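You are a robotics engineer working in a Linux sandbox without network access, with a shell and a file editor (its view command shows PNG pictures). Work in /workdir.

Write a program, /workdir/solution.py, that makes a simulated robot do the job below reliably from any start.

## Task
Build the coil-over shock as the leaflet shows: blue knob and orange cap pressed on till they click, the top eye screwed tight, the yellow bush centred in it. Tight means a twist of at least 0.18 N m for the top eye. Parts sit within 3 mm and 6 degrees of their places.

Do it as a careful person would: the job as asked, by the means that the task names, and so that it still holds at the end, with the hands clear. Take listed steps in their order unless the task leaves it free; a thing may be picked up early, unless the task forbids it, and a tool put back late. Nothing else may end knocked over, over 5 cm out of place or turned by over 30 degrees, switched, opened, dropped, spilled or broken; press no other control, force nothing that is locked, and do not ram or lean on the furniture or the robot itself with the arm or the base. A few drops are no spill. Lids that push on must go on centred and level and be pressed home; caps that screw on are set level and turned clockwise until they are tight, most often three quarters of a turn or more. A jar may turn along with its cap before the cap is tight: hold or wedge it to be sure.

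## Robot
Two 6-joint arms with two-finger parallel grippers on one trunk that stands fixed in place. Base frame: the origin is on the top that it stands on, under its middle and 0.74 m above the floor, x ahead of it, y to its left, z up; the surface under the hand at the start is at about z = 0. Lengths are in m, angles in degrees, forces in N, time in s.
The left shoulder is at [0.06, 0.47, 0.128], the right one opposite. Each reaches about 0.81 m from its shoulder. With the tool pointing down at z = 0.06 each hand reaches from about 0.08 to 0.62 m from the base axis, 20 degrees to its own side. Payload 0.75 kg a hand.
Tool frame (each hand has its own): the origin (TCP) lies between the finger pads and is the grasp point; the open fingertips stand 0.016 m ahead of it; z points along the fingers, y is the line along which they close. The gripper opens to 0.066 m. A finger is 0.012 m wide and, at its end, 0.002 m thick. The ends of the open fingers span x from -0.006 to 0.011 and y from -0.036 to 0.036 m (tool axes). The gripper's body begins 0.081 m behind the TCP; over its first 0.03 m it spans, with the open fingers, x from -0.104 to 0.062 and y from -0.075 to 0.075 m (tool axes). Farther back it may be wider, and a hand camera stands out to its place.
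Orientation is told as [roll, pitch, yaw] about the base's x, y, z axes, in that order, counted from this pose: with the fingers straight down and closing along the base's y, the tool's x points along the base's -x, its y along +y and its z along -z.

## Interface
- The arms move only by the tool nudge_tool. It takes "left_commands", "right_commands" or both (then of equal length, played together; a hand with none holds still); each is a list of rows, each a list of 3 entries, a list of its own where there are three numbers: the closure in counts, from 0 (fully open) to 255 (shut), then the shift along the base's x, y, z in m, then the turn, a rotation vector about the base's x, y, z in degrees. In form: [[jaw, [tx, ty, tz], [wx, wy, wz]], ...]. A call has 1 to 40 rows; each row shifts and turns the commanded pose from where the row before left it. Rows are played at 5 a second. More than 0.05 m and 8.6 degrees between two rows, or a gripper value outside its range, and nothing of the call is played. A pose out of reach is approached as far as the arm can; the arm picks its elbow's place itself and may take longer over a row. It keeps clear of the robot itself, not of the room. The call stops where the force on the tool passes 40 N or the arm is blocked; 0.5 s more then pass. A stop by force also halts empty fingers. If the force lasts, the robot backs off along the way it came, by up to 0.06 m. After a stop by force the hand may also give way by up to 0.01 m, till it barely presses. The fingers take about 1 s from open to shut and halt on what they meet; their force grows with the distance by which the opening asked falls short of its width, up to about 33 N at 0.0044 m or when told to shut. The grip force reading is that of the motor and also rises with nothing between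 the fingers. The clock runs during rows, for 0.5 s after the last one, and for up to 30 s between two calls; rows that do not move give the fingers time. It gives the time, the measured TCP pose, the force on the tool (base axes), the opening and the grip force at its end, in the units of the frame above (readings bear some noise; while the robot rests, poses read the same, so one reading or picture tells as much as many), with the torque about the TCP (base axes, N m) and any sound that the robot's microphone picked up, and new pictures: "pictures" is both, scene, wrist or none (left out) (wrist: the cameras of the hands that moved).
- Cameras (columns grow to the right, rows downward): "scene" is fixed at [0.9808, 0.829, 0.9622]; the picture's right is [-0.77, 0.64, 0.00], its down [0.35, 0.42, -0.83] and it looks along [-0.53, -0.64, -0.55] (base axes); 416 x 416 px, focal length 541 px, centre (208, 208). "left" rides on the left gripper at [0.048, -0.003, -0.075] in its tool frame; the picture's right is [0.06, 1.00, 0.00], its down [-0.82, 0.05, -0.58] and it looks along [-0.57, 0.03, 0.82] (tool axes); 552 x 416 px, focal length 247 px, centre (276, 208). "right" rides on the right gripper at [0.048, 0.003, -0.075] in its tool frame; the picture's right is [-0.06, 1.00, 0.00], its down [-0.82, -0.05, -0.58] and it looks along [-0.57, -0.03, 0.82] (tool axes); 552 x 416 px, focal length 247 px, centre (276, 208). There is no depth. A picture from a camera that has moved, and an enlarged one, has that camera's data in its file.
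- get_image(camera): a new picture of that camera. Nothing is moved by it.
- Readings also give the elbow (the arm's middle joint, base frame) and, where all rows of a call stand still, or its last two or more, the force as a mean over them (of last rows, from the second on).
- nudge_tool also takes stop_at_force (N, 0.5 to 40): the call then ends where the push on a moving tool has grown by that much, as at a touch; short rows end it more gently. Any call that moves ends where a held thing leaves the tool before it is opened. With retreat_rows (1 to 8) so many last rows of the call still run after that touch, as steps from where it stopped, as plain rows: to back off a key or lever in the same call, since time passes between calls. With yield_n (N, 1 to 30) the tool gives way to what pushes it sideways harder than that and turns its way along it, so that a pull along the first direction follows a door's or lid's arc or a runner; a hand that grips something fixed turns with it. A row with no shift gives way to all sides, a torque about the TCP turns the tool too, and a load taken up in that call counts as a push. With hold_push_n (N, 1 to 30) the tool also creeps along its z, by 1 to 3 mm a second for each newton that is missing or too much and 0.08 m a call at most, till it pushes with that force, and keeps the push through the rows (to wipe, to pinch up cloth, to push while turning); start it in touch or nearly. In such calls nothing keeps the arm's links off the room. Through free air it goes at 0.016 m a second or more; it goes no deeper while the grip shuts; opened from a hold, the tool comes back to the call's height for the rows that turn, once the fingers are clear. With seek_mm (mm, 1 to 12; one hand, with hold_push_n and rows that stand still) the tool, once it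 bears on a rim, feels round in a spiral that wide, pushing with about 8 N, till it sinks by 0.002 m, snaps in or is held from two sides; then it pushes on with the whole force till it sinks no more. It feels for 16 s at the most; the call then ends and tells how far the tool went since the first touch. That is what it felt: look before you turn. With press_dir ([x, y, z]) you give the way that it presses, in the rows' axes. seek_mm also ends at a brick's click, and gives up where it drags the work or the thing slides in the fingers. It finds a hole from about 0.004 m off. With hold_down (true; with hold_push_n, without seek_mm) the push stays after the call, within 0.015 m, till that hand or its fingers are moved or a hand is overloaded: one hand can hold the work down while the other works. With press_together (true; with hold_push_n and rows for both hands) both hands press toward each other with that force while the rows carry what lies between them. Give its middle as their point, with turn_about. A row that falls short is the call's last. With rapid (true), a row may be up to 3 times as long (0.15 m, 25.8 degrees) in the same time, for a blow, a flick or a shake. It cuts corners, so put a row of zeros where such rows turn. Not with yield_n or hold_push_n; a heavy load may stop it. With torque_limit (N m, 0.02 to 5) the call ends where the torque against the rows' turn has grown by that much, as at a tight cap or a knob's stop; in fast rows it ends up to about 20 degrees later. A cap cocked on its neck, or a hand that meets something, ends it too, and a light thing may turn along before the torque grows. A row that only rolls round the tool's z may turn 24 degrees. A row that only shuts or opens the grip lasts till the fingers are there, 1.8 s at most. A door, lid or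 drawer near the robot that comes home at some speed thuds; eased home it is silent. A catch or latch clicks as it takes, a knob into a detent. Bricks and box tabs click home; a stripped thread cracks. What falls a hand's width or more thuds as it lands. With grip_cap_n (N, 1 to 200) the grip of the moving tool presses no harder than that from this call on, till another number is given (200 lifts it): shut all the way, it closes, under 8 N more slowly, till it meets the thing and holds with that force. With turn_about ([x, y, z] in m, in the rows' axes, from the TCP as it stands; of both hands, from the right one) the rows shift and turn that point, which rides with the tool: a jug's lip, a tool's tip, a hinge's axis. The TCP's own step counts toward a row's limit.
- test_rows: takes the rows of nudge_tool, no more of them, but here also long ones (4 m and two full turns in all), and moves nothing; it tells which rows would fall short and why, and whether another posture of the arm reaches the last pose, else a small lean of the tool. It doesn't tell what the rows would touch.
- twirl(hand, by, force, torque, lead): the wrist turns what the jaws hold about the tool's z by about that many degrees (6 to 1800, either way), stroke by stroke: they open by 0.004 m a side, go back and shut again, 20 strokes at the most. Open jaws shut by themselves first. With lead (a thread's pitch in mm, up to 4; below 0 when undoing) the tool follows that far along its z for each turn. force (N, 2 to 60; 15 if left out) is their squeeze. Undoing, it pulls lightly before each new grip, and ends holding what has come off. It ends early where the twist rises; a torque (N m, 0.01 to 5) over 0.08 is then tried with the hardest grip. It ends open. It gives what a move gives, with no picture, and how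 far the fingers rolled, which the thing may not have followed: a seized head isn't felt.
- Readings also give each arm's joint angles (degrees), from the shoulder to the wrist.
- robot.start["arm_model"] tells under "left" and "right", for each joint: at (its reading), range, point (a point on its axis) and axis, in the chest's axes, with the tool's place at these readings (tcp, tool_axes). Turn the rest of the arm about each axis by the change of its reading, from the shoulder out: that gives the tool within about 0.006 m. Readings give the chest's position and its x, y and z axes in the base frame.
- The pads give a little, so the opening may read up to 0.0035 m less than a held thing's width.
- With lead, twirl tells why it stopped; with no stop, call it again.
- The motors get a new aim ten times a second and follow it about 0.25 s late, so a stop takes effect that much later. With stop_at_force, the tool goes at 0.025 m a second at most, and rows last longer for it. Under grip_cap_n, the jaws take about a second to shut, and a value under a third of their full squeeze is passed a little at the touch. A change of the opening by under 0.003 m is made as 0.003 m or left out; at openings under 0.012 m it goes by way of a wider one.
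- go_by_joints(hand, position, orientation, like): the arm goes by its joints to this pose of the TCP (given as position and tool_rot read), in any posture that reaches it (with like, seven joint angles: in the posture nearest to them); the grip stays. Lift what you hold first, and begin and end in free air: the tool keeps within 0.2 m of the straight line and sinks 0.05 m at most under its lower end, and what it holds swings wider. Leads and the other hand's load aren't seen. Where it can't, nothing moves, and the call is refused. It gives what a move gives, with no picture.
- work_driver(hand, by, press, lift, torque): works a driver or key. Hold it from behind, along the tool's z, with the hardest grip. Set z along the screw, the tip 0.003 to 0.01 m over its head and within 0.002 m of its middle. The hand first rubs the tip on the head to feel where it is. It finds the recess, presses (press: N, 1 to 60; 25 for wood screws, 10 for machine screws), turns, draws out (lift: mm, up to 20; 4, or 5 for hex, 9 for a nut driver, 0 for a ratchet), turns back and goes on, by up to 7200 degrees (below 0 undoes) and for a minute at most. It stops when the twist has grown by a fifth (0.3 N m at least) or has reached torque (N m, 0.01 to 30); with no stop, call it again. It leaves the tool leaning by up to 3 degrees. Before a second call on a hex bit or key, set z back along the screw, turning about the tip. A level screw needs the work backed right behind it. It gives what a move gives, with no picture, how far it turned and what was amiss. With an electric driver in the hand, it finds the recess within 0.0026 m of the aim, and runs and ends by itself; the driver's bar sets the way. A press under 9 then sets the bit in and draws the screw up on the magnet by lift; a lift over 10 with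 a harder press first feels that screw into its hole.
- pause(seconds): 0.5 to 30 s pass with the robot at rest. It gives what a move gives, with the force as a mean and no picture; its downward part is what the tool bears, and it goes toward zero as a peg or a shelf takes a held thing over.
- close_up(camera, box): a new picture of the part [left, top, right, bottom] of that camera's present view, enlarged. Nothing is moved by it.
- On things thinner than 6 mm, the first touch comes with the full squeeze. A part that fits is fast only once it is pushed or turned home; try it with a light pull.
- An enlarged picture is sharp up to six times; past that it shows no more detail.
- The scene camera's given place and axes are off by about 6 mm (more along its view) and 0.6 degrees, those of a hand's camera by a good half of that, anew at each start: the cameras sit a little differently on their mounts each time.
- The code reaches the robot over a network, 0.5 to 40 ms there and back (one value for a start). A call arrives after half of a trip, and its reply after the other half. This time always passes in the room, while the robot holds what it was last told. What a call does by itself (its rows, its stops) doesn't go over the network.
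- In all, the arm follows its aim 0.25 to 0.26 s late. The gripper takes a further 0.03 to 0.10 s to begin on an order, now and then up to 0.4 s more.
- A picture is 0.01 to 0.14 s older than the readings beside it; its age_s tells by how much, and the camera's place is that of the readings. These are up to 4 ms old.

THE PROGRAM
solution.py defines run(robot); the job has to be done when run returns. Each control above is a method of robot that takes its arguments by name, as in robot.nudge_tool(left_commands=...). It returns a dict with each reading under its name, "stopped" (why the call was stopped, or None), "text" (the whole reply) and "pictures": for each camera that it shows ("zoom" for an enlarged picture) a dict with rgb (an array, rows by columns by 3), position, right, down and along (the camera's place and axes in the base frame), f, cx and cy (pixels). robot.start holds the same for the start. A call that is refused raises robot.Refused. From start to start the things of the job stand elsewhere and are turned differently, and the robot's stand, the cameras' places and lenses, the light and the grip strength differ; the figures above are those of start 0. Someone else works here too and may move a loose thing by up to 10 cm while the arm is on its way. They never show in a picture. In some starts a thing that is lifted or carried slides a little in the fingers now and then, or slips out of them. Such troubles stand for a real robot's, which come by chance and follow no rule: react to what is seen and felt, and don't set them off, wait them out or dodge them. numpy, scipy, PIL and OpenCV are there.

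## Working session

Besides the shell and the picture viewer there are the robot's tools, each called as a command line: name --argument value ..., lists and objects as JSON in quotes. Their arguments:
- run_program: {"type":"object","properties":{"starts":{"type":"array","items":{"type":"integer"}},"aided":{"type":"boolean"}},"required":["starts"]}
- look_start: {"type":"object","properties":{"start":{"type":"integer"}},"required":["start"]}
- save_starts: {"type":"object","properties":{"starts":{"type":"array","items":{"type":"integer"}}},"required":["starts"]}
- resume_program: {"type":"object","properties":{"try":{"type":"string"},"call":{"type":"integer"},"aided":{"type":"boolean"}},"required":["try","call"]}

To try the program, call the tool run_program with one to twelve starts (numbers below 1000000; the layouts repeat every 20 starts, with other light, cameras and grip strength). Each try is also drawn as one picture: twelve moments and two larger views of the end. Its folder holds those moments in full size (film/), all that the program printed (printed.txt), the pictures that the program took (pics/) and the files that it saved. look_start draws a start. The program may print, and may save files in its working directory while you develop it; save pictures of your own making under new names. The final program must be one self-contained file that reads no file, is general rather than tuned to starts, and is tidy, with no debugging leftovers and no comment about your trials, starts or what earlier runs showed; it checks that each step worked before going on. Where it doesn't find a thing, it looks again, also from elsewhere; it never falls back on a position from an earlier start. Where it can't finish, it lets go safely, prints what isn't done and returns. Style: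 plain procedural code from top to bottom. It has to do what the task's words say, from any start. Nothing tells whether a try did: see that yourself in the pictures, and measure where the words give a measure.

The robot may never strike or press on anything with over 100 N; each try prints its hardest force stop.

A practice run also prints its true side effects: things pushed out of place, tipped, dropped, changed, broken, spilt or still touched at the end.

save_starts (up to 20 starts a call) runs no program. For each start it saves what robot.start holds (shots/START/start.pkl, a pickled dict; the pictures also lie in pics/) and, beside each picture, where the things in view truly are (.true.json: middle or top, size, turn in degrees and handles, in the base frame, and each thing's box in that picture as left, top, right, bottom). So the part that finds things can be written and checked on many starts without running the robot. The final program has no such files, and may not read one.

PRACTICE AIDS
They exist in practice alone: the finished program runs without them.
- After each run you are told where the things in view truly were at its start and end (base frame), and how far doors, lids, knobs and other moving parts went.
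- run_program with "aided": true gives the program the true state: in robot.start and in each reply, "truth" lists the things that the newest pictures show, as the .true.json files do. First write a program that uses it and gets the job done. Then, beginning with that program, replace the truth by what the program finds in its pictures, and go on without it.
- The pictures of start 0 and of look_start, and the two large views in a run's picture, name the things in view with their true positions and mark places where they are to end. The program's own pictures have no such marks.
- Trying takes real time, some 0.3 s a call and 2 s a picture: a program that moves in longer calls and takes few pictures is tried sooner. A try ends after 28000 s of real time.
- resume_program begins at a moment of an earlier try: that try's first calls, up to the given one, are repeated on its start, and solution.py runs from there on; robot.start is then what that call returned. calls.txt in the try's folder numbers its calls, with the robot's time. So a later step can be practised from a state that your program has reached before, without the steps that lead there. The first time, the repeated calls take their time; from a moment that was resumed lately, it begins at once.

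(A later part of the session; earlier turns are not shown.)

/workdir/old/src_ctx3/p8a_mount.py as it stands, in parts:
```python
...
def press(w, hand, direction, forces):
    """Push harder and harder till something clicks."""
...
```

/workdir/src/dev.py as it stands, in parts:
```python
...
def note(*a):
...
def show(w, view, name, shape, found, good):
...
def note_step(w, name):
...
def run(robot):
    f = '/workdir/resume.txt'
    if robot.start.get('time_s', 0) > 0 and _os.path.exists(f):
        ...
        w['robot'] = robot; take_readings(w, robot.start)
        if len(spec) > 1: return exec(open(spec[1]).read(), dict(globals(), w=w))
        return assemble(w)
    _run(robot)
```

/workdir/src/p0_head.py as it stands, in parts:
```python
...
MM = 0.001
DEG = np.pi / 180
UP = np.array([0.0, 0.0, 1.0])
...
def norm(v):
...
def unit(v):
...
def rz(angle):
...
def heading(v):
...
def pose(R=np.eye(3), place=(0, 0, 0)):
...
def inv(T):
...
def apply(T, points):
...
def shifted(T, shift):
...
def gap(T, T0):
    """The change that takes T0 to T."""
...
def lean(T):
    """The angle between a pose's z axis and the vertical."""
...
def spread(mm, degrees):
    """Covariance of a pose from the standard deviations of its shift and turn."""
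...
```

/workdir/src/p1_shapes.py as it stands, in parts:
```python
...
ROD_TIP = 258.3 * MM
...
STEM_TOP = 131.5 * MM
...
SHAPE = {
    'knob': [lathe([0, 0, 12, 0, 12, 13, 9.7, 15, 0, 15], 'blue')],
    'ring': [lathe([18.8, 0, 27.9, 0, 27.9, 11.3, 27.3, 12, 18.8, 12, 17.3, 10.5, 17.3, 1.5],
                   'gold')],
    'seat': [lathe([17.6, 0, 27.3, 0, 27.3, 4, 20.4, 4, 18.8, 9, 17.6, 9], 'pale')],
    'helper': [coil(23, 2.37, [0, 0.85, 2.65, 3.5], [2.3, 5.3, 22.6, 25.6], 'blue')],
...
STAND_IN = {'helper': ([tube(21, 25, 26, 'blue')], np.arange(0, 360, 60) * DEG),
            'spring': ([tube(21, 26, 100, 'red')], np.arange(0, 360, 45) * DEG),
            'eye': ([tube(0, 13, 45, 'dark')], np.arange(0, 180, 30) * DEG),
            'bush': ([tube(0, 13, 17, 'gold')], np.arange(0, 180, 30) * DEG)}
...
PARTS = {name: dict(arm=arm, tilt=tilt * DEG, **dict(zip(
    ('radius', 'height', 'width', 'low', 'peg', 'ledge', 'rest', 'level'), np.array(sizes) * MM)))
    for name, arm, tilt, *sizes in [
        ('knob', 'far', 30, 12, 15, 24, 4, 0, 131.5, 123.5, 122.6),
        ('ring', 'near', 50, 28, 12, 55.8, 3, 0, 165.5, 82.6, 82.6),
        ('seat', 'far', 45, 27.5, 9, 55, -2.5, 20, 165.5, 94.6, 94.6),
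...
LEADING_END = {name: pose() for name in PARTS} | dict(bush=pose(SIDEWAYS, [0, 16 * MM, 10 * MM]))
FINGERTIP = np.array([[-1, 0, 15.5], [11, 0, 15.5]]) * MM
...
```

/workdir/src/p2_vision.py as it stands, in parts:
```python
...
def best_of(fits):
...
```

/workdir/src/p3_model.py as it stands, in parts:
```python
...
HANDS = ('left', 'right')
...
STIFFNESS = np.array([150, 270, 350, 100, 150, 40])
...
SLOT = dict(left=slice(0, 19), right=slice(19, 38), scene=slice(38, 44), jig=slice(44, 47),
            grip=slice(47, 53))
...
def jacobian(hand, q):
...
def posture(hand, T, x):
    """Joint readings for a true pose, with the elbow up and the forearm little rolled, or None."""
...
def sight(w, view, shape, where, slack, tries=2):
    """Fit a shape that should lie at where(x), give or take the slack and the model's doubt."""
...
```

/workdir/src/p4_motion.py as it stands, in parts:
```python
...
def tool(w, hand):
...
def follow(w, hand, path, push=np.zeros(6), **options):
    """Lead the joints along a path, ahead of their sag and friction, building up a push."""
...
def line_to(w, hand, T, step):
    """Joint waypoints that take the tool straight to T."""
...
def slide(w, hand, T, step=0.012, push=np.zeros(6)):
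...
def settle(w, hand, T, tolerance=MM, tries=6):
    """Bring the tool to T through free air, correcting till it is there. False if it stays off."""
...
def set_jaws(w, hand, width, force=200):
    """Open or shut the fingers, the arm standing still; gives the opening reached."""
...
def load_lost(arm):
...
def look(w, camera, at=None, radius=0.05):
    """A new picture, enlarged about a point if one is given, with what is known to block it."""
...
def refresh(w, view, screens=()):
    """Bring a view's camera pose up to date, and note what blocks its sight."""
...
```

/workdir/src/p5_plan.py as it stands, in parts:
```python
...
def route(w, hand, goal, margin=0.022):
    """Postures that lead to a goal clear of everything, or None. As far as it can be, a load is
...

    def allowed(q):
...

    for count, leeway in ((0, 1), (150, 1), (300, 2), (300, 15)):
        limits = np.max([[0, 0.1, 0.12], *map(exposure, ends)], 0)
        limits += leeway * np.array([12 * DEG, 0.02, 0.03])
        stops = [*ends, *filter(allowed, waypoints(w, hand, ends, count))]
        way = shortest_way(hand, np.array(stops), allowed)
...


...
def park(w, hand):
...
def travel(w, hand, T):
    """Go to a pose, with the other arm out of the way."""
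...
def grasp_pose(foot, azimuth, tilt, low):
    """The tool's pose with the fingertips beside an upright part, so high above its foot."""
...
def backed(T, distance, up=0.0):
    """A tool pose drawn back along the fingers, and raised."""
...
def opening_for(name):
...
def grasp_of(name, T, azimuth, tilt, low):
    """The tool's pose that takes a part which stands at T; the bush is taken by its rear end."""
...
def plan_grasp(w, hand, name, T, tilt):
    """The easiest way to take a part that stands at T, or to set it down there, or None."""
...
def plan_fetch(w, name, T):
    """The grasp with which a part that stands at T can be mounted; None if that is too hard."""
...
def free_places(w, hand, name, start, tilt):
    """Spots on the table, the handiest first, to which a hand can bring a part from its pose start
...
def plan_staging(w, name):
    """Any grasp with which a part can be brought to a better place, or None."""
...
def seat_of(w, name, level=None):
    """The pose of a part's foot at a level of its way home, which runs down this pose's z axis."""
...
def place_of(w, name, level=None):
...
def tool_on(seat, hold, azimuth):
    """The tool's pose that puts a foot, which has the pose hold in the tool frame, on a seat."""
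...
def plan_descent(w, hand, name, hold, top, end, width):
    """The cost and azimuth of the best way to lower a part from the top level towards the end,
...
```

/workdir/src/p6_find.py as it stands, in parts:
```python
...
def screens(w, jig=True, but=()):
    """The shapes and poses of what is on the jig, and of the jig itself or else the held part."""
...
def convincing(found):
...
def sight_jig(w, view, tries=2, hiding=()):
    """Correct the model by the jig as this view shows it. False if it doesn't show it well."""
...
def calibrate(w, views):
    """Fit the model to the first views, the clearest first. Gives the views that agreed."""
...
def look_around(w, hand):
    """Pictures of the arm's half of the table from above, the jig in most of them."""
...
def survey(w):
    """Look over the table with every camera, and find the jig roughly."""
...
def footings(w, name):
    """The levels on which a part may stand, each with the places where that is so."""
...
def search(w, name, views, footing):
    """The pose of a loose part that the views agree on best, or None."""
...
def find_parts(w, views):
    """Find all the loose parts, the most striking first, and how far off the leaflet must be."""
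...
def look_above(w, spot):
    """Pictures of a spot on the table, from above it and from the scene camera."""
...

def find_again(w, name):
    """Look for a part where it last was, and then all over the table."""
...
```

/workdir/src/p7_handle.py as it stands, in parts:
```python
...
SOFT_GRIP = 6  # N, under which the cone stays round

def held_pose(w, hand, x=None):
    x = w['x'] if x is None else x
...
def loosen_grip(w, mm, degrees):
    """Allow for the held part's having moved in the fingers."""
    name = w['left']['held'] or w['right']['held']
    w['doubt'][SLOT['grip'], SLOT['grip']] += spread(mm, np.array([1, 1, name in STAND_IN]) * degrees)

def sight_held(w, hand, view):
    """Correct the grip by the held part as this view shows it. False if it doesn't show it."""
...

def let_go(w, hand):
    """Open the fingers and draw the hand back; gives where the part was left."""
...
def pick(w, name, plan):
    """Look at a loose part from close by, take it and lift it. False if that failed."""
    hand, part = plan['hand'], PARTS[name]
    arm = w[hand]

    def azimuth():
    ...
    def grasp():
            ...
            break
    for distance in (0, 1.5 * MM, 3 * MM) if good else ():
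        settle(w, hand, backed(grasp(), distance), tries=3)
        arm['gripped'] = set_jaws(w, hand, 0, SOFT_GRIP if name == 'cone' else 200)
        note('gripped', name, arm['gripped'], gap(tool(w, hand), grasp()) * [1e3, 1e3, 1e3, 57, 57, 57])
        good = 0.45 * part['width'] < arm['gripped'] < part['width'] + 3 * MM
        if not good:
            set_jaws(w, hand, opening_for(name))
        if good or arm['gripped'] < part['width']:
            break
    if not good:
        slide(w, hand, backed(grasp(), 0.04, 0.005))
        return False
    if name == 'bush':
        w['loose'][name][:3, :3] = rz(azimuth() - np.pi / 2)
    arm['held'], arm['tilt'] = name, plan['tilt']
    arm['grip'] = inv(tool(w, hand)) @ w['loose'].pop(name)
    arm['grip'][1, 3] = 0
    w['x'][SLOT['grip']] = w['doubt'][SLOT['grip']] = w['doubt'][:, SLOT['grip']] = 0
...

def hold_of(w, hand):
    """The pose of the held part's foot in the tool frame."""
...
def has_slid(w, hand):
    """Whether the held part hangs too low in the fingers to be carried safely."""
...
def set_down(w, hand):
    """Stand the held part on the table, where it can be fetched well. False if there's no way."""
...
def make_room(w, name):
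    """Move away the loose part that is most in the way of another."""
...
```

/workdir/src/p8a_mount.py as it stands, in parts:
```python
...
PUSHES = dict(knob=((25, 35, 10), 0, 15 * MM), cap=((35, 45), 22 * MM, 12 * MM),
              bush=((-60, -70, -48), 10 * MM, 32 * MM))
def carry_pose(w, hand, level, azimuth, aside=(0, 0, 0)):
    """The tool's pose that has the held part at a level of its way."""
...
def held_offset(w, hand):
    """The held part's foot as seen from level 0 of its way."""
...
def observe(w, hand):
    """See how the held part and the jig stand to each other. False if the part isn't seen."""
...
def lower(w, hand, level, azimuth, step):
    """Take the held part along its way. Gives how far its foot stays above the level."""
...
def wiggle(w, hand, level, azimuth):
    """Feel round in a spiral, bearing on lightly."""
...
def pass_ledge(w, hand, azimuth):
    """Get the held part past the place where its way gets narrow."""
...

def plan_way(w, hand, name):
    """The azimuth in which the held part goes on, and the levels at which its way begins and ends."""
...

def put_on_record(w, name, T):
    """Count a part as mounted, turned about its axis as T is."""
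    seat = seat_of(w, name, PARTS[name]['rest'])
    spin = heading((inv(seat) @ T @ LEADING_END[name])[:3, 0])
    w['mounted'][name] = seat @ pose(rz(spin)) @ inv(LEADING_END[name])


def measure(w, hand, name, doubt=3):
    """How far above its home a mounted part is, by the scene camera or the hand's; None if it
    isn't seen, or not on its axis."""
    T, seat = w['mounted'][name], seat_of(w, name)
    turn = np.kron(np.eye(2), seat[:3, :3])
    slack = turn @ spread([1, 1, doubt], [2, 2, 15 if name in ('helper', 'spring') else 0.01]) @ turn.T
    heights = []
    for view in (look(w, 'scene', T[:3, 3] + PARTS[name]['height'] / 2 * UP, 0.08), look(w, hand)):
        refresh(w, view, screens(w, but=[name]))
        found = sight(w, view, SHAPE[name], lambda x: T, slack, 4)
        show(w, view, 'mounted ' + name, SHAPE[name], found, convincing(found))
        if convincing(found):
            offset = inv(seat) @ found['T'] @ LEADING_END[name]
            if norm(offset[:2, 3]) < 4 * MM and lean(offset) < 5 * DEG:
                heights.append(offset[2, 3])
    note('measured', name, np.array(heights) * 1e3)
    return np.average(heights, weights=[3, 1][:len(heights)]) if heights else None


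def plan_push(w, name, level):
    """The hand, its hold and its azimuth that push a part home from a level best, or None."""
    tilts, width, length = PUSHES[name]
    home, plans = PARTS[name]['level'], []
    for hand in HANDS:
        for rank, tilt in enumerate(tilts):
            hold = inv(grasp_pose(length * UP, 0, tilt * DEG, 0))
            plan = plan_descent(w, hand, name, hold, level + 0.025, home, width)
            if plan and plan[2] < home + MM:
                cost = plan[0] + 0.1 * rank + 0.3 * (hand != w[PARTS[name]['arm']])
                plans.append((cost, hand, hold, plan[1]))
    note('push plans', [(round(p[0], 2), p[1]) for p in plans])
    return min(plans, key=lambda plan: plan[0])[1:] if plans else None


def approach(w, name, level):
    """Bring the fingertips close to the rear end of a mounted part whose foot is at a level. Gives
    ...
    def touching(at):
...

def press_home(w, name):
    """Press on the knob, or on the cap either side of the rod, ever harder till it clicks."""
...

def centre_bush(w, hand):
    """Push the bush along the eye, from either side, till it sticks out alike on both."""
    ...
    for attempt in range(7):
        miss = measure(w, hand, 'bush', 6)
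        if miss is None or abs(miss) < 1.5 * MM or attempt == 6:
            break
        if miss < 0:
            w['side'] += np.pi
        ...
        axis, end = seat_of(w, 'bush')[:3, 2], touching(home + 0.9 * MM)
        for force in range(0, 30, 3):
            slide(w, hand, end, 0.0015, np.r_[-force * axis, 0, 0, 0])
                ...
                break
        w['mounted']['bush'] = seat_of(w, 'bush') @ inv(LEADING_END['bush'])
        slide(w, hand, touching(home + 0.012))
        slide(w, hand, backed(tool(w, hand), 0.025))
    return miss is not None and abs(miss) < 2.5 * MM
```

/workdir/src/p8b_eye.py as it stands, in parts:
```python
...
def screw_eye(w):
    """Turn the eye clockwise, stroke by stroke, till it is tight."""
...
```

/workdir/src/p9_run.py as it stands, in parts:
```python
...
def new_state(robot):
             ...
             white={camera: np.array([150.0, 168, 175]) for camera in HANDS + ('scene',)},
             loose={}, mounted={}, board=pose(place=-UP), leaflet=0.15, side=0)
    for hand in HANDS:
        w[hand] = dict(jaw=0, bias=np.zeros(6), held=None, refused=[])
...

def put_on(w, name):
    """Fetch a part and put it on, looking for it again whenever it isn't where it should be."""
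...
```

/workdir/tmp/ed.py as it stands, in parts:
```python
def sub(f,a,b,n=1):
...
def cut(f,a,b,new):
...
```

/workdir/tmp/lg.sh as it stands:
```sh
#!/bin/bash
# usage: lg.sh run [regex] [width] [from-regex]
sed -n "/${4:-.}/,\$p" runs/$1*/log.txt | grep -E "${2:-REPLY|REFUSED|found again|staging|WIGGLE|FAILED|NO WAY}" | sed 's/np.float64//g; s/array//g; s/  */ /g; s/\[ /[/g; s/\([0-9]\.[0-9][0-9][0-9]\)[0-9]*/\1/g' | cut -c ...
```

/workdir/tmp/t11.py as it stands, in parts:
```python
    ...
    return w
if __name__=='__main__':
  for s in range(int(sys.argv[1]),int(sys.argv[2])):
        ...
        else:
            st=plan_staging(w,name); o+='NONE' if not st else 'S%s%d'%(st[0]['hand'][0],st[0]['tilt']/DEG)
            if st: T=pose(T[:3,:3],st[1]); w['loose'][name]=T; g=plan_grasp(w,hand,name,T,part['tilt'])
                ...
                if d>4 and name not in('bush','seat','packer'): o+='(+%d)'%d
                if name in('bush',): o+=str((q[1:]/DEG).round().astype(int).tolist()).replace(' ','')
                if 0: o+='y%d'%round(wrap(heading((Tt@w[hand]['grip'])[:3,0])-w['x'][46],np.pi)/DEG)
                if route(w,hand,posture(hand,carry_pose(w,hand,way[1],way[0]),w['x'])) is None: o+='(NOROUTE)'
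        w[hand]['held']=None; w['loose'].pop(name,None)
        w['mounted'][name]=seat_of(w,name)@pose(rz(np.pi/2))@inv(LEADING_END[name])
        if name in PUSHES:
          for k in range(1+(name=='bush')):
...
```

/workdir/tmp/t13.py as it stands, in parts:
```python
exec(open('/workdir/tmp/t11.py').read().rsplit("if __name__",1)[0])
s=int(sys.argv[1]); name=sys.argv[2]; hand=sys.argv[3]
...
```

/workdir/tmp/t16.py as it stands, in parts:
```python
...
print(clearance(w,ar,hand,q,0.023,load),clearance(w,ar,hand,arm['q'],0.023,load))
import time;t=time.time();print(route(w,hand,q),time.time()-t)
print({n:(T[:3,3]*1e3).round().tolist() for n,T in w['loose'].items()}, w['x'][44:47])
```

View /workdir/tmp/o.png

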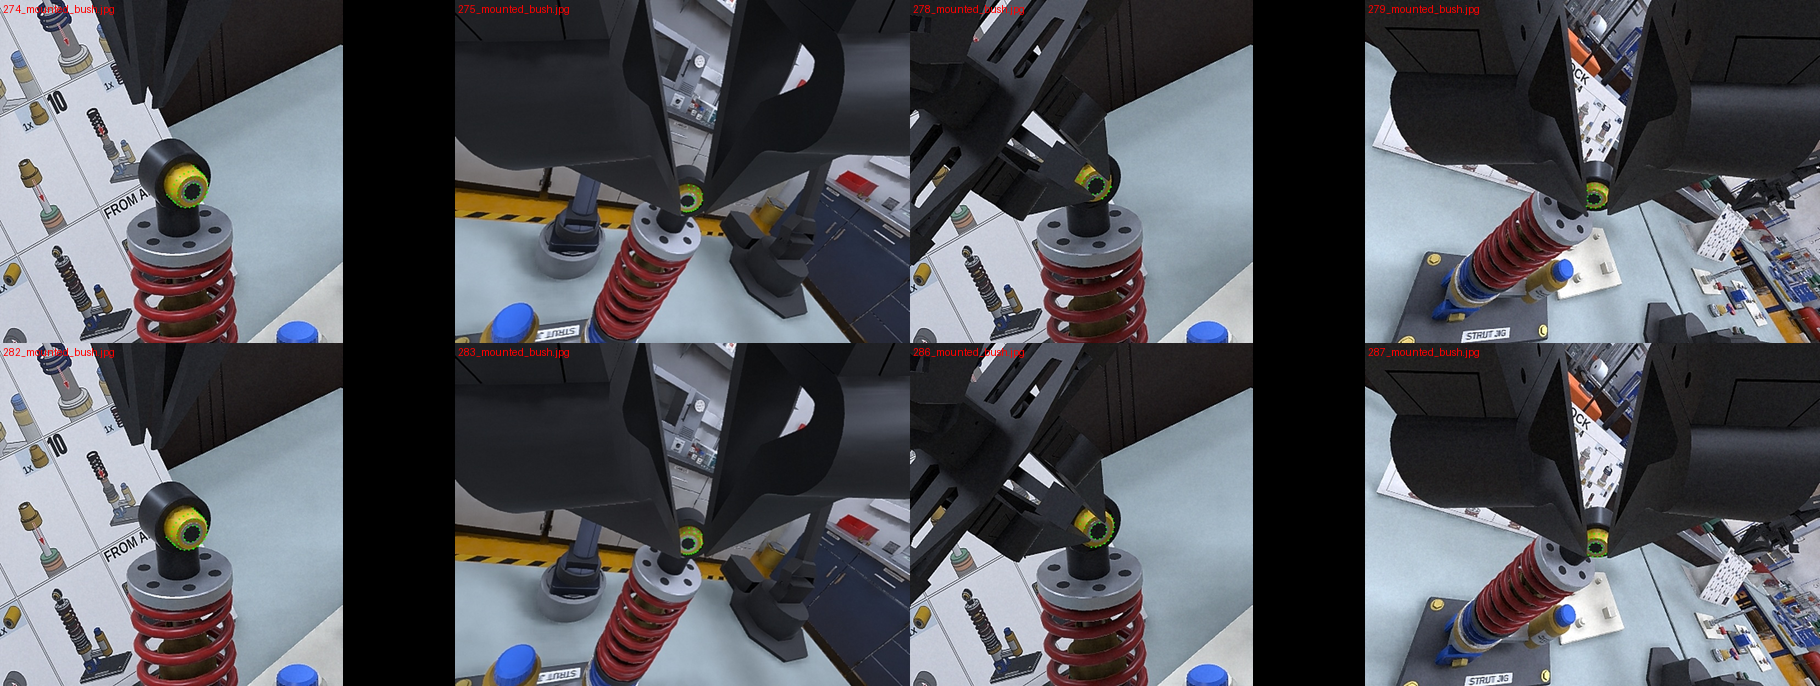

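```bash
cd /workdir && python3 - <<'E'
exec(open('tmp/ed.py').read())
cut('p8a_mount.py','def plan_way(','def put_on_record(','''def top_of_way(name):
    return {'knob': STEM_TOP, 'bush': 0.01}.get(name, ROD_TIP) + 0.02


def plan_way(w, hand, name):
    """The azimuth in which the held part goes on, and the level at which it is let go; or None."""
    part, hold = PARTS[name], hold_of(w, hand)
    tips = apply(inv(hold), FINGERTIP)[:, 2].min()
    end = max(part['rest'], (0.012 if name == 'bush' else part['level']) - tips)
    plans = []
    for side in (0, np.pi) if name == 'bush' else (0,):
        plan = plan_descent(dict(w, side=side), hand, name, hold, top_of_way(name), end,
                            part['width'] + 0.011)
        plans += [(*plan, side)] if plan else []
    note('descent', name, end, plans)
    if plans:
        _, azimuth, end, w['side'] = min(plans)
        return azimuth, end
    return None


def thread_on(w, hand, name):
    """Take the held part along its way as far as it goes unforced, and leave it there."""
    note_step(w, 'held' + name)
    for _ in range(3):
        way = plan_way(w, hand, name)
        if not way:
            return False
        azimuth, end = way
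        start = carry_pose(w, hand, top_of_way(name), azimuth)
        miss = gap(start, tool(w, hand))
        if norm(miss[:3]) < 0.02 and norm(miss[3:]) < 15 * DEG:
            break
        if not (travel(w, hand, start) and observe(w, hand)):
            return False
    if not pass_ledge(w, hand, azimuth):
        if not load_lost(w[hand]):
            lower(w, hand, top_of_way(name), azimuth, 0.005)
        return False
    now = held_offset(w, hand)[2, 3]
    for level in np.linspace(now, end + 0.006, int(max(0, now - end) / 0.016) + 1)[1:]:
        if lower(w, hand, level, azimuth, 0.004) > 5 * MM:
            wiggle(w, hand, level, azimuth)
        if held_offset(w, hand)[2, 3] > level + 5 * MM or load_lost(w[hand]):
            break
    else:
        lower(w, hand, end, azimuth, 0.002)
    put_on_record(w, name, let_go(w, hand))
    return True


def take_off(w, name, level):
    """Take hold of a part that has stuck at a level of its way, and lift it off again."""
    part, hand = PARTS[name], w[PARTS[name]['arm']]
    hold = inv(grasp_pose(0 * UP, 0, part['tilt'], max(part['low'], -MM)))
    plan = plan_descent(w, hand, name, hold, top_of_way(name), level, opening_for(name))
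    if not plan or plan[2] > level + MM:
        return False

    def holding(at):
        return tool_on(seat_of(w, name, at), hold, plan[1])

    set_jaws(w, hand, opening_for(name))
    if not travel(w, hand, holding(top_of_way(name))):
        return False
    sight_jig(w, look(w, hand), 2, screens(w, jig=False))
    slide(w, hand, holding(level + 0.012), 0.006)
    settle(w, hand, holding(level))
    gripped = grip(w, hand, name)
    if gripped:
        T = w['mounted'].pop(name)
        start_holding(w, hand, name, pose(T[:3, :3], place_of(w, name, level)), part['tilt'])
        observe(w, hand)
        lower(w, hand, top_of_way(name), plan[1], 0.004)
    else:
        slide(w, hand, holding(top_of_way(name)), 0.006)
    return gripped


''')
cut('p8a_mount.py','def put_on_record(','def plan_push(','''def put_on_record(w, name, T):
    """Count a part as mounted, turned about its axis as T is."""
    seat = seat_of(w, name, PARTS[name]['rest'])
    spin = heading((inv(seat) @ T @ LEADING_END[name])[:3, 0])
    w['mounted'][name] = seat @ pose(rz(spin)) @ inv(LEADING_END[name])


def height_seen(w, hand, name, rises):
    """How far above its home a mounted part is, looked for so far above where it should be, by
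    the scene camera and the hand's. None if it isn't seen on its axis."""
    seat = seat_of(w, name)
    turn = np.kron(np.eye(2), seat[:3, :3])
    doubt = 6 if name == 'bush' or len(rises) > 1 else 3
    slack = spread([1, 1, doubt], [doubt - 1, doubt - 1, 15 * (name in ('helper', 'spring')) + 0.01])
    starts = [shifted(w['mounted'][name], rise * seat[:3, 2]) for rise in rises]
    middle = starts[len(starts) // 2][:3, 3] + PARTS[name]['height'] / 2 * UP
    seen = []
    for view, trust in ((look(w, 'scene', middle, 0.08), 3), (look(w, hand), 1)):
        refresh(w, view, screens(w, but=[name]))
        found = best_of(sight(w, view, SHAPE[name], lambda x: T, turn @ slack @ turn.T, 4)
                        for T in starts)
        show(w, view, 'mounted ' + name, SHAPE[name], found, convincing(found))
        if convincing(found) and found['rank'] > 0.8:
            offset = inv(seat) @ found['T'] @ LEADING_END[name]
            sideways = norm(np.cross(unit(middle - view['T'][:3, 3]), seat[:3, 2]))
            if norm(offset[:2, 3]) < 5 * MM and lean(offset) < 20 * DEG:
                seen.append((offset[2, 3], trust * sideways ** 2 * found['rank'] ** 2))
    note('measured', name, np.array([height for height, _ in seen]) * 1e3)
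    if not seen:
        return None
    heights, weights = np.array(seen).T
    return np.average(heights, weights=weights * (abs(heights - heights[weights.argmax()]) < 4 * MM))


def measure(w, hand, name):
    """How far above its home a mounted part is. Where it doesn't show at once, it is looked for
    all along its way, and with the hand out of the picture. None if it isn't seen."""
    way = np.arange(0, max(PARTS[name]['ledge'] - PARTS[name]['rest'], 0) + 0.012, 0.01)
    miss = height_seen(w, hand, name, [0])
    if miss is None:
        miss = height_seen(w, hand, name, way)
    if miss is None and park(w, hand):
        miss = height_seen(w, hand, name, way)
    return miss


''')
sub('p8a_mount.py',"measure(w, hand, 'bush', 6)","measure(w, hand, 'bush')")
cut('p8a_mount.py',"        for force in range(0, 30, 3):","        w['mounted']['bush'] = seat_of(w, 'bush') @","""        give = ((axis @ jacobian(hand, w[hand]['q'])[:3]) ** 2 / STIFFNESS).sum()
        force = 0
        for _ in range(25):
            slide(w, hand, end, 0.0015, np.r_[-force * axis, 0, 0, 0])
            short = gap(tool(w, hand), end)[:3] @ axis
            note('pushed', force, short * 1e3, give * 1e3, w[hand]['force'])
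            force += 0.6 * short / give
            if short < 0.7 * MM or force > 30:
                break
""")
cut('p7_handle.py',"    for distance in (0, 1.5 * MM, 3 * MM) if good else ():","def hold_of(","""    for distance in (0, 1.5 * MM, 3 * MM) if good else ():
        settle(w, hand, backed(grasp(), distance), tries=3)
        good = grip(w, hand, name)
        note('gripped', name, arm['gripped'], gap(tool(w, hand), grasp()) * [1e3, 1e3, 1e3, 57, 57, 57])
        if good or arm['gripped'] < PARTS[name]['width']:
            break
    if not good:
        slide(w, hand, backed(grasp(), 0.04, 0.005))
        return False
    if name == 'bush':
        w['loose'][name][:3, :3] = rz(azimuth() - np.pi / 2)
    start_holding(w, hand, name, w['loose'].pop(name), plan['tilt'])
    slide(w, hand, backed(tool(w, hand), 0, 0.032), 0.006)
    return not load_lost(arm) and sight_held(w, hand, look(w, hand))


""")
sub('p7_handle.py',"""    hand, part = plan['hand'], PARTS[name]
    arm = w[hand]
""","""    hand, arm = plan['hand'], w[plan['hand']]
""")
sub('p7_handle.py',"def let_go(",'''def grip(w, hand, name):
    """Shut the fingers on a part; they open again unless they stop at about its width."""
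    w[hand]['gripped'] = set_jaws(w, hand, 0, SOFT_GRIP if name == 'cone' else 200)
    good = 0.45 * PARTS[name]['width'] < w[hand]['gripped'] < PARTS[name]['width'] + 3 * MM
    if not good:
        set_jaws(w, hand, opening_for(name))
    return good


def start_holding(w, hand, name, T, tilt):
    """Count a part, gripped while it had the pose T, as held midway between the fingers."""
    w[hand].update(held=name, tilt=tilt, grip=inv(tool(w, hand)) @ T)
    w[hand]['grip'][1, 3] = 0
    w['x'][SLOT['grip']] = w['doubt'][SLOT['grip']] = w['doubt'][:, SLOT['grip']] = 0
    loosen_grip(w, 1.5, 2.5)


def let_go(''')
sub('p7_handle.py',"def held_pose(",'''def holder(w):
    return next((hand for hand in HANDS if w[hand]['held']), None)


def held_pose(''')
sub('p7_handle.py',"    name = w['left']['held'] or w['right']['held']\n","    name = w[holder(w)]['held']\n")
cut('p9_run.py','def put_on(',None,'''def look_for_lost(w, hand):
    """Find the part that has left the fingers: on its axis, if it was lost there, or elsewhere."""
    name, offset = w[hand]['held'], held_offset(w, hand)
    at_axis = norm(offset[:2, 3]) < 0.025 and offset[2, 3] < top_of_way(name) + 0.05
    set_jaws(w, hand, opening_for(name))
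    T = let_go(w, hand)
    if at_axis:
        put_on_record(w, name, T)
        if measure(w, hand, name) is not None:
            return
        del w['mounted'][name]
    find_again(w, name, T[:3, 3] * [1, 1, 0])


def put_on(w, name):
    """Fetch a part and put it on. It is set down for a better grip, or looked for, as need be."""
    tries_in_hand, searches = 2, 0
    for _ in range(16):
        hand = holder(w)
        if name in w['mounted'] or searches == 4:
            break
        if hand and load_lost(w[hand]):
            look_for_lost(w, hand)
        elif hand and w[hand]['held'] == name and tries_in_hand and not has_slid(w, hand):
            tries_in_hand -= not thread_on(w, hand, name)
        elif hand:
            tries_in_hand += not set_down(w, hand) and has_slid(w, hand)
        elif name not in w['loose']:
            searches += not find_again(w, name)
        else:
            plan = plan_fetch(w, name, w['loose'][name])
            tries_in_hand = 2 * bool(plan)
            plan = plan or plan_staging(w, name)
            note('plan', name, tries_in_hand, plan)
            if not (pick(w, name, plan) if plan else make_room(w, name)) and not holder(w):
                find_again(w, name, w['loose'].pop(name)[:3, 3] if name in w['loose'] else None)
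    return name in w['mounted']


def fit_part(w, name):
    """One step of the leaflet. True if the part is seen, and heard or felt, to be home."""
    part, clicks = PARTS[name], w['clicks']
    hand = w[part['arm']]
    for _ in range(4):
        if not put_on(w, name):
            return False
        note_step(w, 'on' + name)
        miss = measure(w, hand, name)
        if miss is None:
            find_again(w, name, w['mounted'].pop(name)[:3, 3] * [1, 1, 0])
        elif name == 'bush':
            return centre_bush(w, hand, miss)
        elif part['level'] + miss > part['rest'] + (5 if name in PUSHES else 2.8) * MM:
            take_off(w, name, part['level'] + miss)
        elif name == 'eye':
            return screw_eye(w) or screw_eye(w)
        else:
            return name not in PUSHES or w['clicks'] > clicks or press_home(w, name)
    return False


def stand_clear(w):
    """Put down whatever is held, and take both hands away."""
    hand = holder(w)
    if hand and not load_lost(w[hand]) and not set_down(w, hand):
        below = backed(tool(w, hand), 0, -held_pose(w, hand)[2, 3])
        follow(w, hand, line_to(w, hand, below, 0.005), stop_at_force=12)
    if holder(w):
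        let_go(w, hand)
    for hand in HANDS:
        park(w, hand) or park(w, hand)


def assemble(w):
    while w['to do']:
        note_step(w, w['to do'][0])
        if not fit_part(w, w['to do'][0]):
            note('FAILED', w['to do'][0])
            break
        w['to do'].pop(0)


def run(robot):
    w = new_state(robot)
    try:
        find_parts(w, calibrate(w, survey(w)))
        assemble(w)
    except robot.Refused as refusal:
        print('The robot refused a call:', refusal)
    stand_clear(w)
    print('Not done: ' + ', '.join(w['to do']) if w['to do'] else 'The shock is built.')
''')
sub('p9_run.py',"leaflet=0.15, side=0)","leaflet=0.15, side=0)\n    w['to do'] = list(PARTS)")
cut('p6_find.py','def find_again(',None,'''def find_again(w, name, spot=None):
    """Look for a part near a spot, if one is given, and then all over the table."""
    for hand in [None] * (spot is not None) + [w['near'], w['far']]:
        views = look_around(w, hand) + [look(w, 'scene')] if hand else look_above(w, spot)
        T = search(w, name, [refresh(w, view, screens(w)) for view in views], footings(w, name))
        note('found again', name, T is not None and T[:3, 3] * 1e3)
        if T is not None:
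            w['loose'][name] = T
            return True
    return False
''')
cut('p8a_mount.py','def press_home(','def centre_bush(','''def press(w, hand, touching, rest):
    """Bear down on a part ever harder till it clicks, and draw back. False with no click."""
    clicks = w['clicks']
    slide(w, hand, touching(rest), 0.002)
    q, push = w[hand]['q'], np.zeros(6)
    while w['clicks'] == clicks and w[hand]['force'][2] < 31 and push[2] > -45:
        push[:3] += [*np.clip(w[hand]['force'][:2] / 3, -2, 2), -5]
        if not follow(w, hand, 2 * [q], push):
            break
        note('pressed', push[:3], tool(w, hand)[:3, 3] * 1e3, w[hand]['force'])
    follow(w, hand, 3 * [w[hand]['q']])
    slide(w, hand, touching(rest + 0.01))
    slide(w, hand, backed(tool(w, hand), 0.03, 0.005))
    return w['clicks'] > clicks


def press_home(w, name):
    """Press on the knob, or on the cap either side of the rod. True once it has clicked home."""
    for _ in range(4):
        ready = approach(w, name, PARTS[name]['rest'])
        if ready and press(w, *ready, PARTS[name]['rest']):
            miss = measure(w, ready[0], name)
            return miss is not None and abs(miss) < 2.8 * MM
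    return False


''')
cut('p8a_mount.py','def centre_bush(',"        if miss < 0:",'''def centre_bush(w, hand, miss):
    """Push the bush along the eye, from either side, till it sticks out alike on both."""
    home = PARTS['bush']['level']
    for _ in range(7):
        if miss is None or abs(miss) < 1.5 * MM:
            break
''')
sub('p8a_mount.py',"        slide(w, hand, backed(tool(w, hand), 0.025))\n","        slide(w, hand, backed(tool(w, hand), 0.025))\n        miss = measure(w, hand, 'bush')\n")
sub('dev.py',"        return assemble(w)\n","        assemble(w); return stand_clear(w)\n")
E
sed -i 's/way\[2\]/way[1]/g; s/carry_pose(w,hand,way\[1\],way\[0\]),w\[.x.\])) is None/carry_pose(w,hand,top_of_way(name),way[0]),w["x"])) is None/' tmp/t11.py
python3 - <<'E'
s=open('/workdir/tmp/t11.py').read()
a=s.index("            st=plan_staging"); b=s.index("        if g:\n")
s=s[:a]+"""            st=plan_staging(w,name); o+='NONE' if not st else 'S%s%d'%(st['hand'][0],st['tilt']/DEG)
            if st:
                spot,az=next(free_places(w,st['hand'],name,T,st['tilt'])); h=st['hand']; G=grasp_of(name,T,st['azimuth'],st['tilt'],st['low'])
                w[h].update(held=name,grip=inv(G)@T,width=part['width'],q=posture(h,backed(G,0,0.032),w['x'])); del w['loose'][name]
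                o+=rt(w,h,tool_on(pose(place=spot+0.03*UP),w[h]['grip'],az)); w[h]['held']=None
                T=pose(T[:3,:3],spot); w['loose'][name]=T; g=plan_grasp(w,hand,name,T,part['tilt'])
"""+s[b:]
s=s.replace("""if __name__=='__main__':""","""import time
LOG=[]
solution.note=lambda *a:LOG.append(a)
def rt(w,h,T):
    t=time.time(); q=posture(h,T,w['x']); r=None if q is None else route(w,h,q); t=time.time()-t
    if r is None: return '(NOROUTE)'
    w[h]['q']=q; a=LOG[-1]
    return ('' if a[2]==1 else '<L%d>'%a[2])+('' if t<2 else '<%ds>'%t)+('' if len(r)<7 else '<n%d>'%len(r))
if __name__=='__main__':""")
a=s.index("                if route(w,hand,posture(hand,carry"); b=s.index("        w[hand]['held']=None; w['loose'].pop")
s=s[:a]+"""                w[hand]['width']=part['width']; w[hand]['q']=posture(hand,backed(T@inv(w[hand]['grip']),0,0.032),w['x'])
                if w[hand]['q'] is None: o+='(q?)'; w[hand]['q']=np.array([0,-20,92,0,108,0])*DEG
                o+=rt(w,hand,carry_pose(w,hand,top_of_way(name),way[0]))
                yaw=heading((Tt@w[hand]['grip'])[:3,0])-25*DEG; w[hand]['q']=np.array([0,-20,92,0,108,0])*DEG
"""+s[b:]
s=s.replace("pose(rz(np.pi/2))@inv","pose(rz(yaw*(name=='eye')))@inv").replace("if name in('bush',): o+=str(","if 0: o+=str(")
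s=s.replace("        if name in PUSHES:","        for h in HANDS: w[h].update(q=np.array([0,-20,92,0,108,0])*DEG,width=0.02)\n        if name in PUSHES:")
open('/workdir/tmp/t11.py','w').write(s)
E
python3 build.py; time (OMP_NUM_THREADS=1 python3 tmp/t11.py 0 10 > tmp/a.txt 2>&1 & OMP_NUM_THREADS=1 python3 tmp/t11.py 10 20 > tmp/b.txt 2>&1; wait); cat tmp/a.txt tmp/b.txt | sed -E 's/ [a-z]{3}:[0-9]+( |$)/ /g; s/ [a-z]{3}:[0-9]+( |$)/ /g'
```

```text
2121 lines; long: 
0 kno:Sr25 sea:3<L2> cou:7<L2> spr:9 bus:7(other1)
1 kno:8<L2><2s> cou:Sr-2 con:7<L2><2s> bus:7(other1)
2 kno:Sl25<L15><3s> rin:Sl25 cou:7<L2> spr:10 bus:7(other1)
3 kno:7<L15><2s> hel:3<L2> con:3 bus:7(other1)
4 kno:Sr25 sea:3<L2> cou:7<L2> spr:9 bus:7(other1)
5 kno:7<L2><2s> hel:7<n7> cou:Sr-2 con:7<L2><2s> bus:7(other1)
6 sea:3<L2> pac:6 eye:7 bus:7(other1)
7 kno:Sl25<L15><3s> sea:3<L2> cou:7<L2><2s> spr:9 bus:7(other1)
8 kno:Sl25 rin:Sl25 cou:7<L2> spr:9 bus:7(other1)
9 kno:Sr25 rin:7<L2> cap:10 per:8 bus:7(other1)
10 kno:Sr25 cou:7 spr:7 bus:7(other1)
11 kno:Sl25<L2><2s><n7> sea:3<L2> pac:4 eye:8 bus:Sr10(other1)
12 kno:Sl25<L15><2s> cou:Sr-2 con:7<L2><2s> bus:7(other1)
13 kno:Sl25 rin:7<L2> cap:9 con:7<L2><2s> bus:7(other1)
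14 kno:Sr25<L2> cou:7 con:Sr-2 bus:7
15 kno:7<L15><3s> sea:3<L2> pac:4 eye:8 bus:Sr-2(other1)
16 kno:7<L2> rin:7<L2><3s> sea:3<L2><2s> pac:6 con:Sr-10 bus:7(other1)
17 rin:7<L2><3s> cap:9 con:7<L2><2s> bus:7(other1)
18 kno:Sl25<L15><2s> cou:Sr25 spr:9 bus:7(other1)
19 kno:Sl25<L2> rin:7<n8> hel:Sl10 cou:7<L2><2s> con:7<L2> bus:7(other1)
real	3m9.419s
user	6m1.399s
sys	0m0.197s
```

```bash
cd /workdir && python3 - <<'E'
exec(open('tmp/ed.py').read())
sub('p5_plan.py',"""    for count, leeway in ((0, 1), (150, 1), (300, 2), (300, 15)):
        limits = np.max([[0, 0.1, 0.12], *map(exposure, ends)], 0)
        limits += leeway * np.array([12 * DEG, 0.02, 0.03])
""","""    for count, *leeway in ((0, 12, 20, 30), (150, 12, 20, 30), (300, 15, 30, 200),
                           (300, 25, 60, 300), (300, 180, 300, 400)):
        limits = np.max([[0, 0.1, 0.12], *map(exposure, ends)], 0) + np.r_[DEG, MM, MM] * leeway
""")
sub('p8a_mount.py',"15 * (name in ('helper', 'spring')) + 0.01","15 * (name in STAND_IN) + 0.01")
cut('p9_run.py',"    tries_in_hand, searches = 2, 0","def fit_part(","""    tries, searches, cornered = 2, 0, False
    for _ in range(16):
        hand = holder(w)
        if name in w['mounted'] or searches == 4:
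            break
        if hand and load_lost(w[hand]):
            look_for_lost(w, hand)
        elif hand and w[hand]['held'] == name and tries and (cornered or not has_slid(w, hand)):
            tries -= not thread_on(w, hand, name)
        elif hand:
            cornered = not set_down(w, hand)
        elif name not in w['loose']:
            searches += not find_again(w, name)
        else:
            plan = plan_fetch(w, name, w['loose'][name])
            tries = 2 if plan else 0
            plan = plan or plan_staging(w, name)
            note('plan', name, tries, plan)
            if not (pick(w, name, plan) if plan else make_room(w, name)) and not holder(w):
                find_again(w, name, w['loose'].pop(name)[:3, 3])
    return name in w['mounted']


""")
E
sed -i "s/('' if a\[2\]==1 else '<L%d>'%a\[2\])/('' if a[2][0]==12 else '<L%d>'%a[2][0])/" tmp/t11.py; python3 build.py;  OMP_NUM_THREADS=1 python3 tmp/t11.py 2 4; sed -i 's/found again|staging/found again|set down/' tmp/lg.sh
```

```text
2121 lines; long: 
2 kno:Sl25<L15> rin:Sl25 sea:3 hel:5 cou:7 cap:9 pac:6 con:6 spr:10 per:8 eye:7 bus:7(other1)
3 kno:8<L15> rin:7<L15><2s> sea:3<L15> hel:2<L15> cou:7 cap:9 pac:6 con:3 spr:9 per:7 eye:7 bus:7(other1)
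```

run_program --starts '[47,49,55,21,24,23]'

```text
start 47: the program ran to its end; ended at 929 s after 696 calls; force stops 0; side effects: none; picture: runs/035_start47/film.png
truly, at the start (base frame, m): preload ring middle [0.024, 0.302, 0.006], turned -63.0 degrees; thrust seat middle [0.227, -0.191, 0.027], turned -91.0 degrees; helper spring middle [0.147, 0.172, 0.014], turned -70.0 degrees; spring coupler middle [0.054, -0.278, 0.009], turned -78.0 degrees; travel packer middle [0.151, -0.189, 0.025], turned -91.0 degrees; bump cone middle [0.265, 0.311, 0.015], turned -122.0 degrees; main spring middle [0.265, 0.203, 0.051], turned -109.0 degrees; top perch middle [0.178, 0.265, 0.007], turned -88.0 degrees; eye bush middle [0.16, -0.29, 0.032], turned -91.0 degrees; body cap middle [0.003, -0.156, 0.006], turned -97.0 degrees; top eye middle [0.24, -0.291, 0.046], turned -91.0 degrees; adjuster knob middle [0.037, 0.102, 0.008], turned -127.0 degrees; leaflet middle [0.465, 0.121, 0.133], turned -84.0 degrees; spring board middle [0.196, -0.24, 0.014], turned -91.0 degrees
truly, at the end (base frame, m): preload ring middle [0.17, 0.04, 0.088], turned 70.0 degrees; thrust seat middle [0.17, 0.04, 0.098], turned 8.0 degrees; helper spring middle [0.169, 0.04, 0.112], turned 176.0 degrees; spring coupler middle [0.17, 0.04, 0.13], turned 19.0 degrees; main spring middle [0.17, 0.041, 0.185], turned -132.0 degrees; top perch middle [0.17, 0.04, 0.237], turned -105.0 degrees; eye bush middle [0.171, 0.041, 0.274], turned -37.0 degrees; top eye middle [0.17, 0.04, 0.267], turned -37.0 degrees; adjuster knob middle [0.17, -0.045, 0.13], turned -179.0 degrees; spring board middle [0.196, -0.241, 0.014], turned -91.0 degrees
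The shock is built.

start 49: the program ran to its end; ended at 824 s after 608 calls; force stops 0; side effects: none; picture: runs/035_start49/film.png
truly, at the start (base frame, m): preload ring middle [0.263, -0.304, 0.006], turned 95.0 degrees; thrust seat middle [0.099, 0.181, 0.027], turned 110.0 degrees; helper spring middle [0.289, -0.116, 0.014], turned 61.0 degrees; spring coupler middle [0.366, 0.237, 0.009], turned 99.0 degrees; travel packer middle [0.171, 0.207, 0.025], turned 110.0 degrees; bump cone middle [0.204, -0.394, 0.015], turned 85.0 degrees; main spring middle [0.079, -0.195, 0.051], turned 80.0 degrees; top perch middle [0.178, -0.29, 0.007], turned 116.0 degrees; eye bush middle [0.125, 0.297, 0.032], turned 110.0 degrees; body cap middle [0.256, 0.151, 0.006], turned 122.0 degrees; top eye middle [0.05, 0.269, 0.046], turned 110.0 degrees; adjuster knob middle [0.171, -0.121, 0.008], turned 77.0 degrees; spring board middle [0.11, 0.238, 0.014], turned 110.0 degrees
truly, at the end (base frame, m): preload ring middle [0.18, -0.04, 0.088], turned -98.0 degrees; thrust seat middle [0.18, -0.04, 0.098], turned -39.0 degrees; helper spring middle [0.18, -0.039, 0.112], turned 80.0 degrees; spring coupler middle [0.18, -0.04, 0.13], turned 59.0 degrees; travel packer middle [0.18, -0.04, 0.18], turned 100.0 degrees; bump cone middle [0.18, -0.04, 0.197], turned -97.0 degrees; main spring middle [0.18, -0.04, 0.185], turned 68.0 degrees; top perch middle [0.18, -0.039, 0.237], turned -150.0 degrees; eye bush middle [0.18, -0.041, 0.274], turned -12.0 degrees; body cap middle [0.18, -0.04, 0.171], turned 104.0 degrees; top eye middle [0.18, -0.04, 0.267], turned 167.0 degrees; adjuster knob middle [0.18, 0.045, 0.13], turned 27.0 degrees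; spring board middle [0.11, 0.237, 0.014], turned 110.0 degrees
The shock is built.

start 55: the program ran to its end; ended at 868 s after 652 calls; force stops 0; side effects: none; picture: runs/035_start55/film.png
truly, at the start (base frame, m): preload ring middle [0.047, 0.227, 0.006], turned -86.0 degrees; thrust seat middle [0.24, -0.263, 0.027], turned -74.0 degrees; helper spring middle [0.224, 0.101, 0.014], turned -85.0 degrees; spring coupler middle [0.036, -0.323, 0.009], turned -58.0 degrees; travel packer middle [0.167, -0.284, 0.025], turned -74.0 degrees; bump cone middle [0.121, 0.327, 0.015], turned -100.0 degrees; main spring middle [0.228, 0.263, 0.051], turned -92.0 degrees; top perch middle [0.145, 0.225, 0.007], turned -63.0 degrees; eye bush middle [0.205, -0.377, 0.032], turned -74.0 degrees; body cap middle [0.073, -0.186, 0.006], turned -76.0 degrees; top eye middle [0.282, -0.354, 0.046], turned -74.0 degrees; adjuster knob middle [0.125, 0.129, 0.008], turned -124.0 degrees; leaflet middle [0.411, 0.064, 0.133], turned -85.0 degrees; spring board middle [0.225, -0.319, 0.014], turned -74.0 degrees
truly, at the end (base frame, m): preload ring middle [0.17, -0.01, 0.088], turned 51.0 degrees; thrust seat middle [0.17, -0.01, 0.098], turned 98.0 degrees; helper spring middle [0.171, -0.01, 0.112], turned 24.0 degrees; spring coupler middle [0.17, -0.01, 0.13], turned 159.0 degrees; travel packer middle [0.17, -0.01, 0.18], turned 172.0 degrees; bump cone middle [0.17, -0.01, 0.197], turned 127.0 degrees; main spring middle [0.17, -0.009, 0.185], turned -118.0 degrees; top perch middle [0.17, -0.01, 0.237], turned -70.0 degrees; eye bush middle [0.17, -0.01, 0.274], turned -25.0 degrees; body cap middle [0.17, -0.01, 0.171], turned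 -87.0 degrees; top eye middle [0.17, -0.01, 0.267], turned -25.0 degrees; adjuster knob middle [0.17, -0.095, 0.13], turned -113.0 degrees; spring board middle [0.225, -0.319, 0.014], turned -74.0 degrees
The shock is built.

start 21: the program ran to its end; ended at 358 s after 307 calls; force stops 0; side effects: none; picture: runs/035_start21/film.png
truly, at the start (base frame, m): preload ring middle [0.023, 0.236, 0.006], turned -74.0 degrees; thrust seat middle [0.288, -0.255, 0.027], turned -94.0 degrees; helper spring middle [0.103, 0.076, 0.014], turned -70.0 degrees; spring coupler middle [0.036, -0.335, 0.009], turned -103.0 degrees; travel packer middle [0.213, -0.249, 0.025], turned -94.0 degrees; bump cone middle [0.177, 0.298, 0.015], turned -101.0 degrees; main spring middle [0.278, 0.146, 0.051], turned -129.0 degrees; top perch middle [0.161, 0.201, 0.007], turned -119.0 degrees; eye bush middle [0.216, -0.349, 0.032], turned -94.0 degrees; body cap middle [0.131, -0.217, 0.006], turned -110.0 degrees; top eye middle [0.296, -0.356, 0.046], turned -94.0 degrees; adjuster knob middle [0.022, 0.154, 0.008], turned -61.0 degrees; spring board middle [0.255, -0.302, 0.014], turned -94.0 degrees; leaflet middle [0.484, -0.042, 0.133], turned -85.0 degrees
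truly, at the end (base frame, m): preload ring middle [0.17, -0.01, 0.088], turned 81.0 degrees; thrust seat middle [0.171, -0.006, 0.164], turned 35.0 degrees; helper spring middle [0.103, 0.076, 0.014], turned -70.0 degrees; spring coupler middle [0.036, -0.335, 0.009], turned -103.0 degrees; travel packer middle [0.214, -0.248, 0.025], turned -95.0 degrees; bump cone middle [0.177, 0.298, 0.015], turned -101.0 degrees; main spring middle [0.278, 0.146, 0.051], turned -129.0 degrees; top perch middle [0.161, 0.201, 0.007], turned -119.0 degrees; eye bush middle [0.217, -0.348, 0.032], turned -95.0 degrees; body cap middle [0.131, -0.217, 0.006], turned -110.0 degrees; top eye middle [0.296, -0.355, 0.046], turned -95.0 degrees; adjuster knob middle [0.17, -0.095, 0.13], turned -116.0 degrees; spring board middle [0.256, -0.301, 0.014], turned -95.0 degrees
Not done: seat, helper, coupler, cap, packer, cone, spring, perch, eye, bush

start 24: the program ran to its end; ended at 848 s after 644 calls; force stops 0; side effects: none; picture: runs/035_start24/film.png
truly, at the start (base frame, m): preload ring middle [0.227, -0.385, 0.006], turned 98.0 degrees; thrust seat middle [0.009, 0.203, 0.027], turned 73.0 degrees; helper spring middle [0.173, -0.185, 0.014], turned 112.0 degrees; spring coupler middle [0.213, 0.246, 0.009], turned 111.0 degrees; travel packer middle [0.082, 0.181, 0.025], turned 73.0 degrees; bump cone middle [0.273, -0.315, 0.015], turned 122.0 degrees; main spring middle [-0.005, -0.226, 0.051], turned 78.0 degrees; top perch middle [0.114, -0.311, 0.007], turned 75.0 degrees; eye bush middle [0.101, 0.28, 0.032], turned 73.0 degrees; body cap middle [0.232, 0.145, 0.006], turned 76.0 degrees; top eye middle [0.024, 0.303, 0.046],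 turned 73.0 degrees; adjuster knob middle [0.327, -0.184, 0.008], turned 56.0 degrees
truly, at the end (base frame, m): preload ring middle [0.13, -0.09, 0.088], turned 31.0 degrees; thrust seat middle [0.13, -0.09, 0.098], turned -125.0 degrees; helper spring middle [0.13, -0.091, 0.112], turned 46.0 degrees; spring coupler middle [0.13, -0.09, 0.13], turned -134.0 degrees; travel packer middle [0.13, -0.09, 0.18], turned 75.0 degrees; bump cone middle [0.13, -0.09, 0.197], turned -50.0 degrees; main spring middle [0.131, -0.091, 0.185], turned 52.0 degrees; top perch middle [0.13, -0.09, 0.237], turned -134.0 degrees; eye bush middle [0.13, -0.09, 0.274], turned 162.0 degrees; body cap middle [0.13, -0.09, 0.171], turned 56.0 degrees; top eye middle [0.13, -0.09, 0.267], turned -18.0 degrees; adjuster knob middle [0.13, -0.005, 0.13], turned 46.0 degrees
The shock is built.

start 23: the program ran to its end; ended at 954 s after 686 calls; force stops 1, the hardest at 40 N; side effects: none; picture: runs/035_start23/film.png
truly, at the start (base frame, m): preload ring middle [0.166, 0.216, 0.006], turned -54.0 degrees; thrust seat middle [0.25, -0.12, 0.027], turned -81.0 degrees; helper spring middle [0.275, 0.116, 0.014], turned -81.0 degrees; spring coupler middle [0.003, -0.236, 0.009], turned -123.0 degrees; travel packer middle [0.175, -0.132, 0.025], turned -81.0 degrees; bump cone middle [0.19, 0.418, 0.015], turned -126.0 degrees; main spring middle [0.303, 0.266, 0.051], turned -96.0 degrees; top perch middle [0.164, 0.316, 0.007], turned -104.0 degrees; eye bush middle [0.202, -0.229, 0.032], turned -81.0 degrees; body cap middle [0.028, -0.133, 0.006], turned -94.0 degrees; top eye middle [0.281, -0.216, 0.046], turned -81.0 degrees; adjuster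 knob middle [0.071, 0.182, 0.008], turned -115.0 degrees; leaflet middle [0.48, 0.054, 0.133], turned -95.0 degrees; spring board middle [0.228, -0.174, 0.014], turned -81.0 degrees
truly, at the end (base frame, m): preload ring middle [0.17, 0.09, 0.088], turned -150.0 degrees; thrust seat middle [0.17, 0.09, 0.098], turned 142.0 degrees; helper spring middle [0.17, 0.09, 0.112], turned 57.0 degrees; spring coupler middle [0.17, 0.09, 0.13], turned 69.0 degrees; travel packer middle [0.17, 0.09, 0.18], turned -76.0 degrees; bump cone middle [0.17, 0.09, 0.197], turned -50.0 degrees; main spring middle [0.17, 0.091, 0.185], turned -130.0 degrees; top perch middle [0.17, 0.09, 0.237], turned 111.0 degrees; eye bush middle [0.17, 0.091, 0.274], turned -22.0 degrees; body cap middle [0.17, 0.09, 0.171], turned -112.0 degrees; top eye middle [0.17, 0.09, 0.267], turned 157.0 degrees; adjuster knob middle [0.17, 0.005, 0.13], turned -163.0 degrees; spring board middle [0.228, -0.174, 0.014], turned -81.0 degrees
The shock is built.
```

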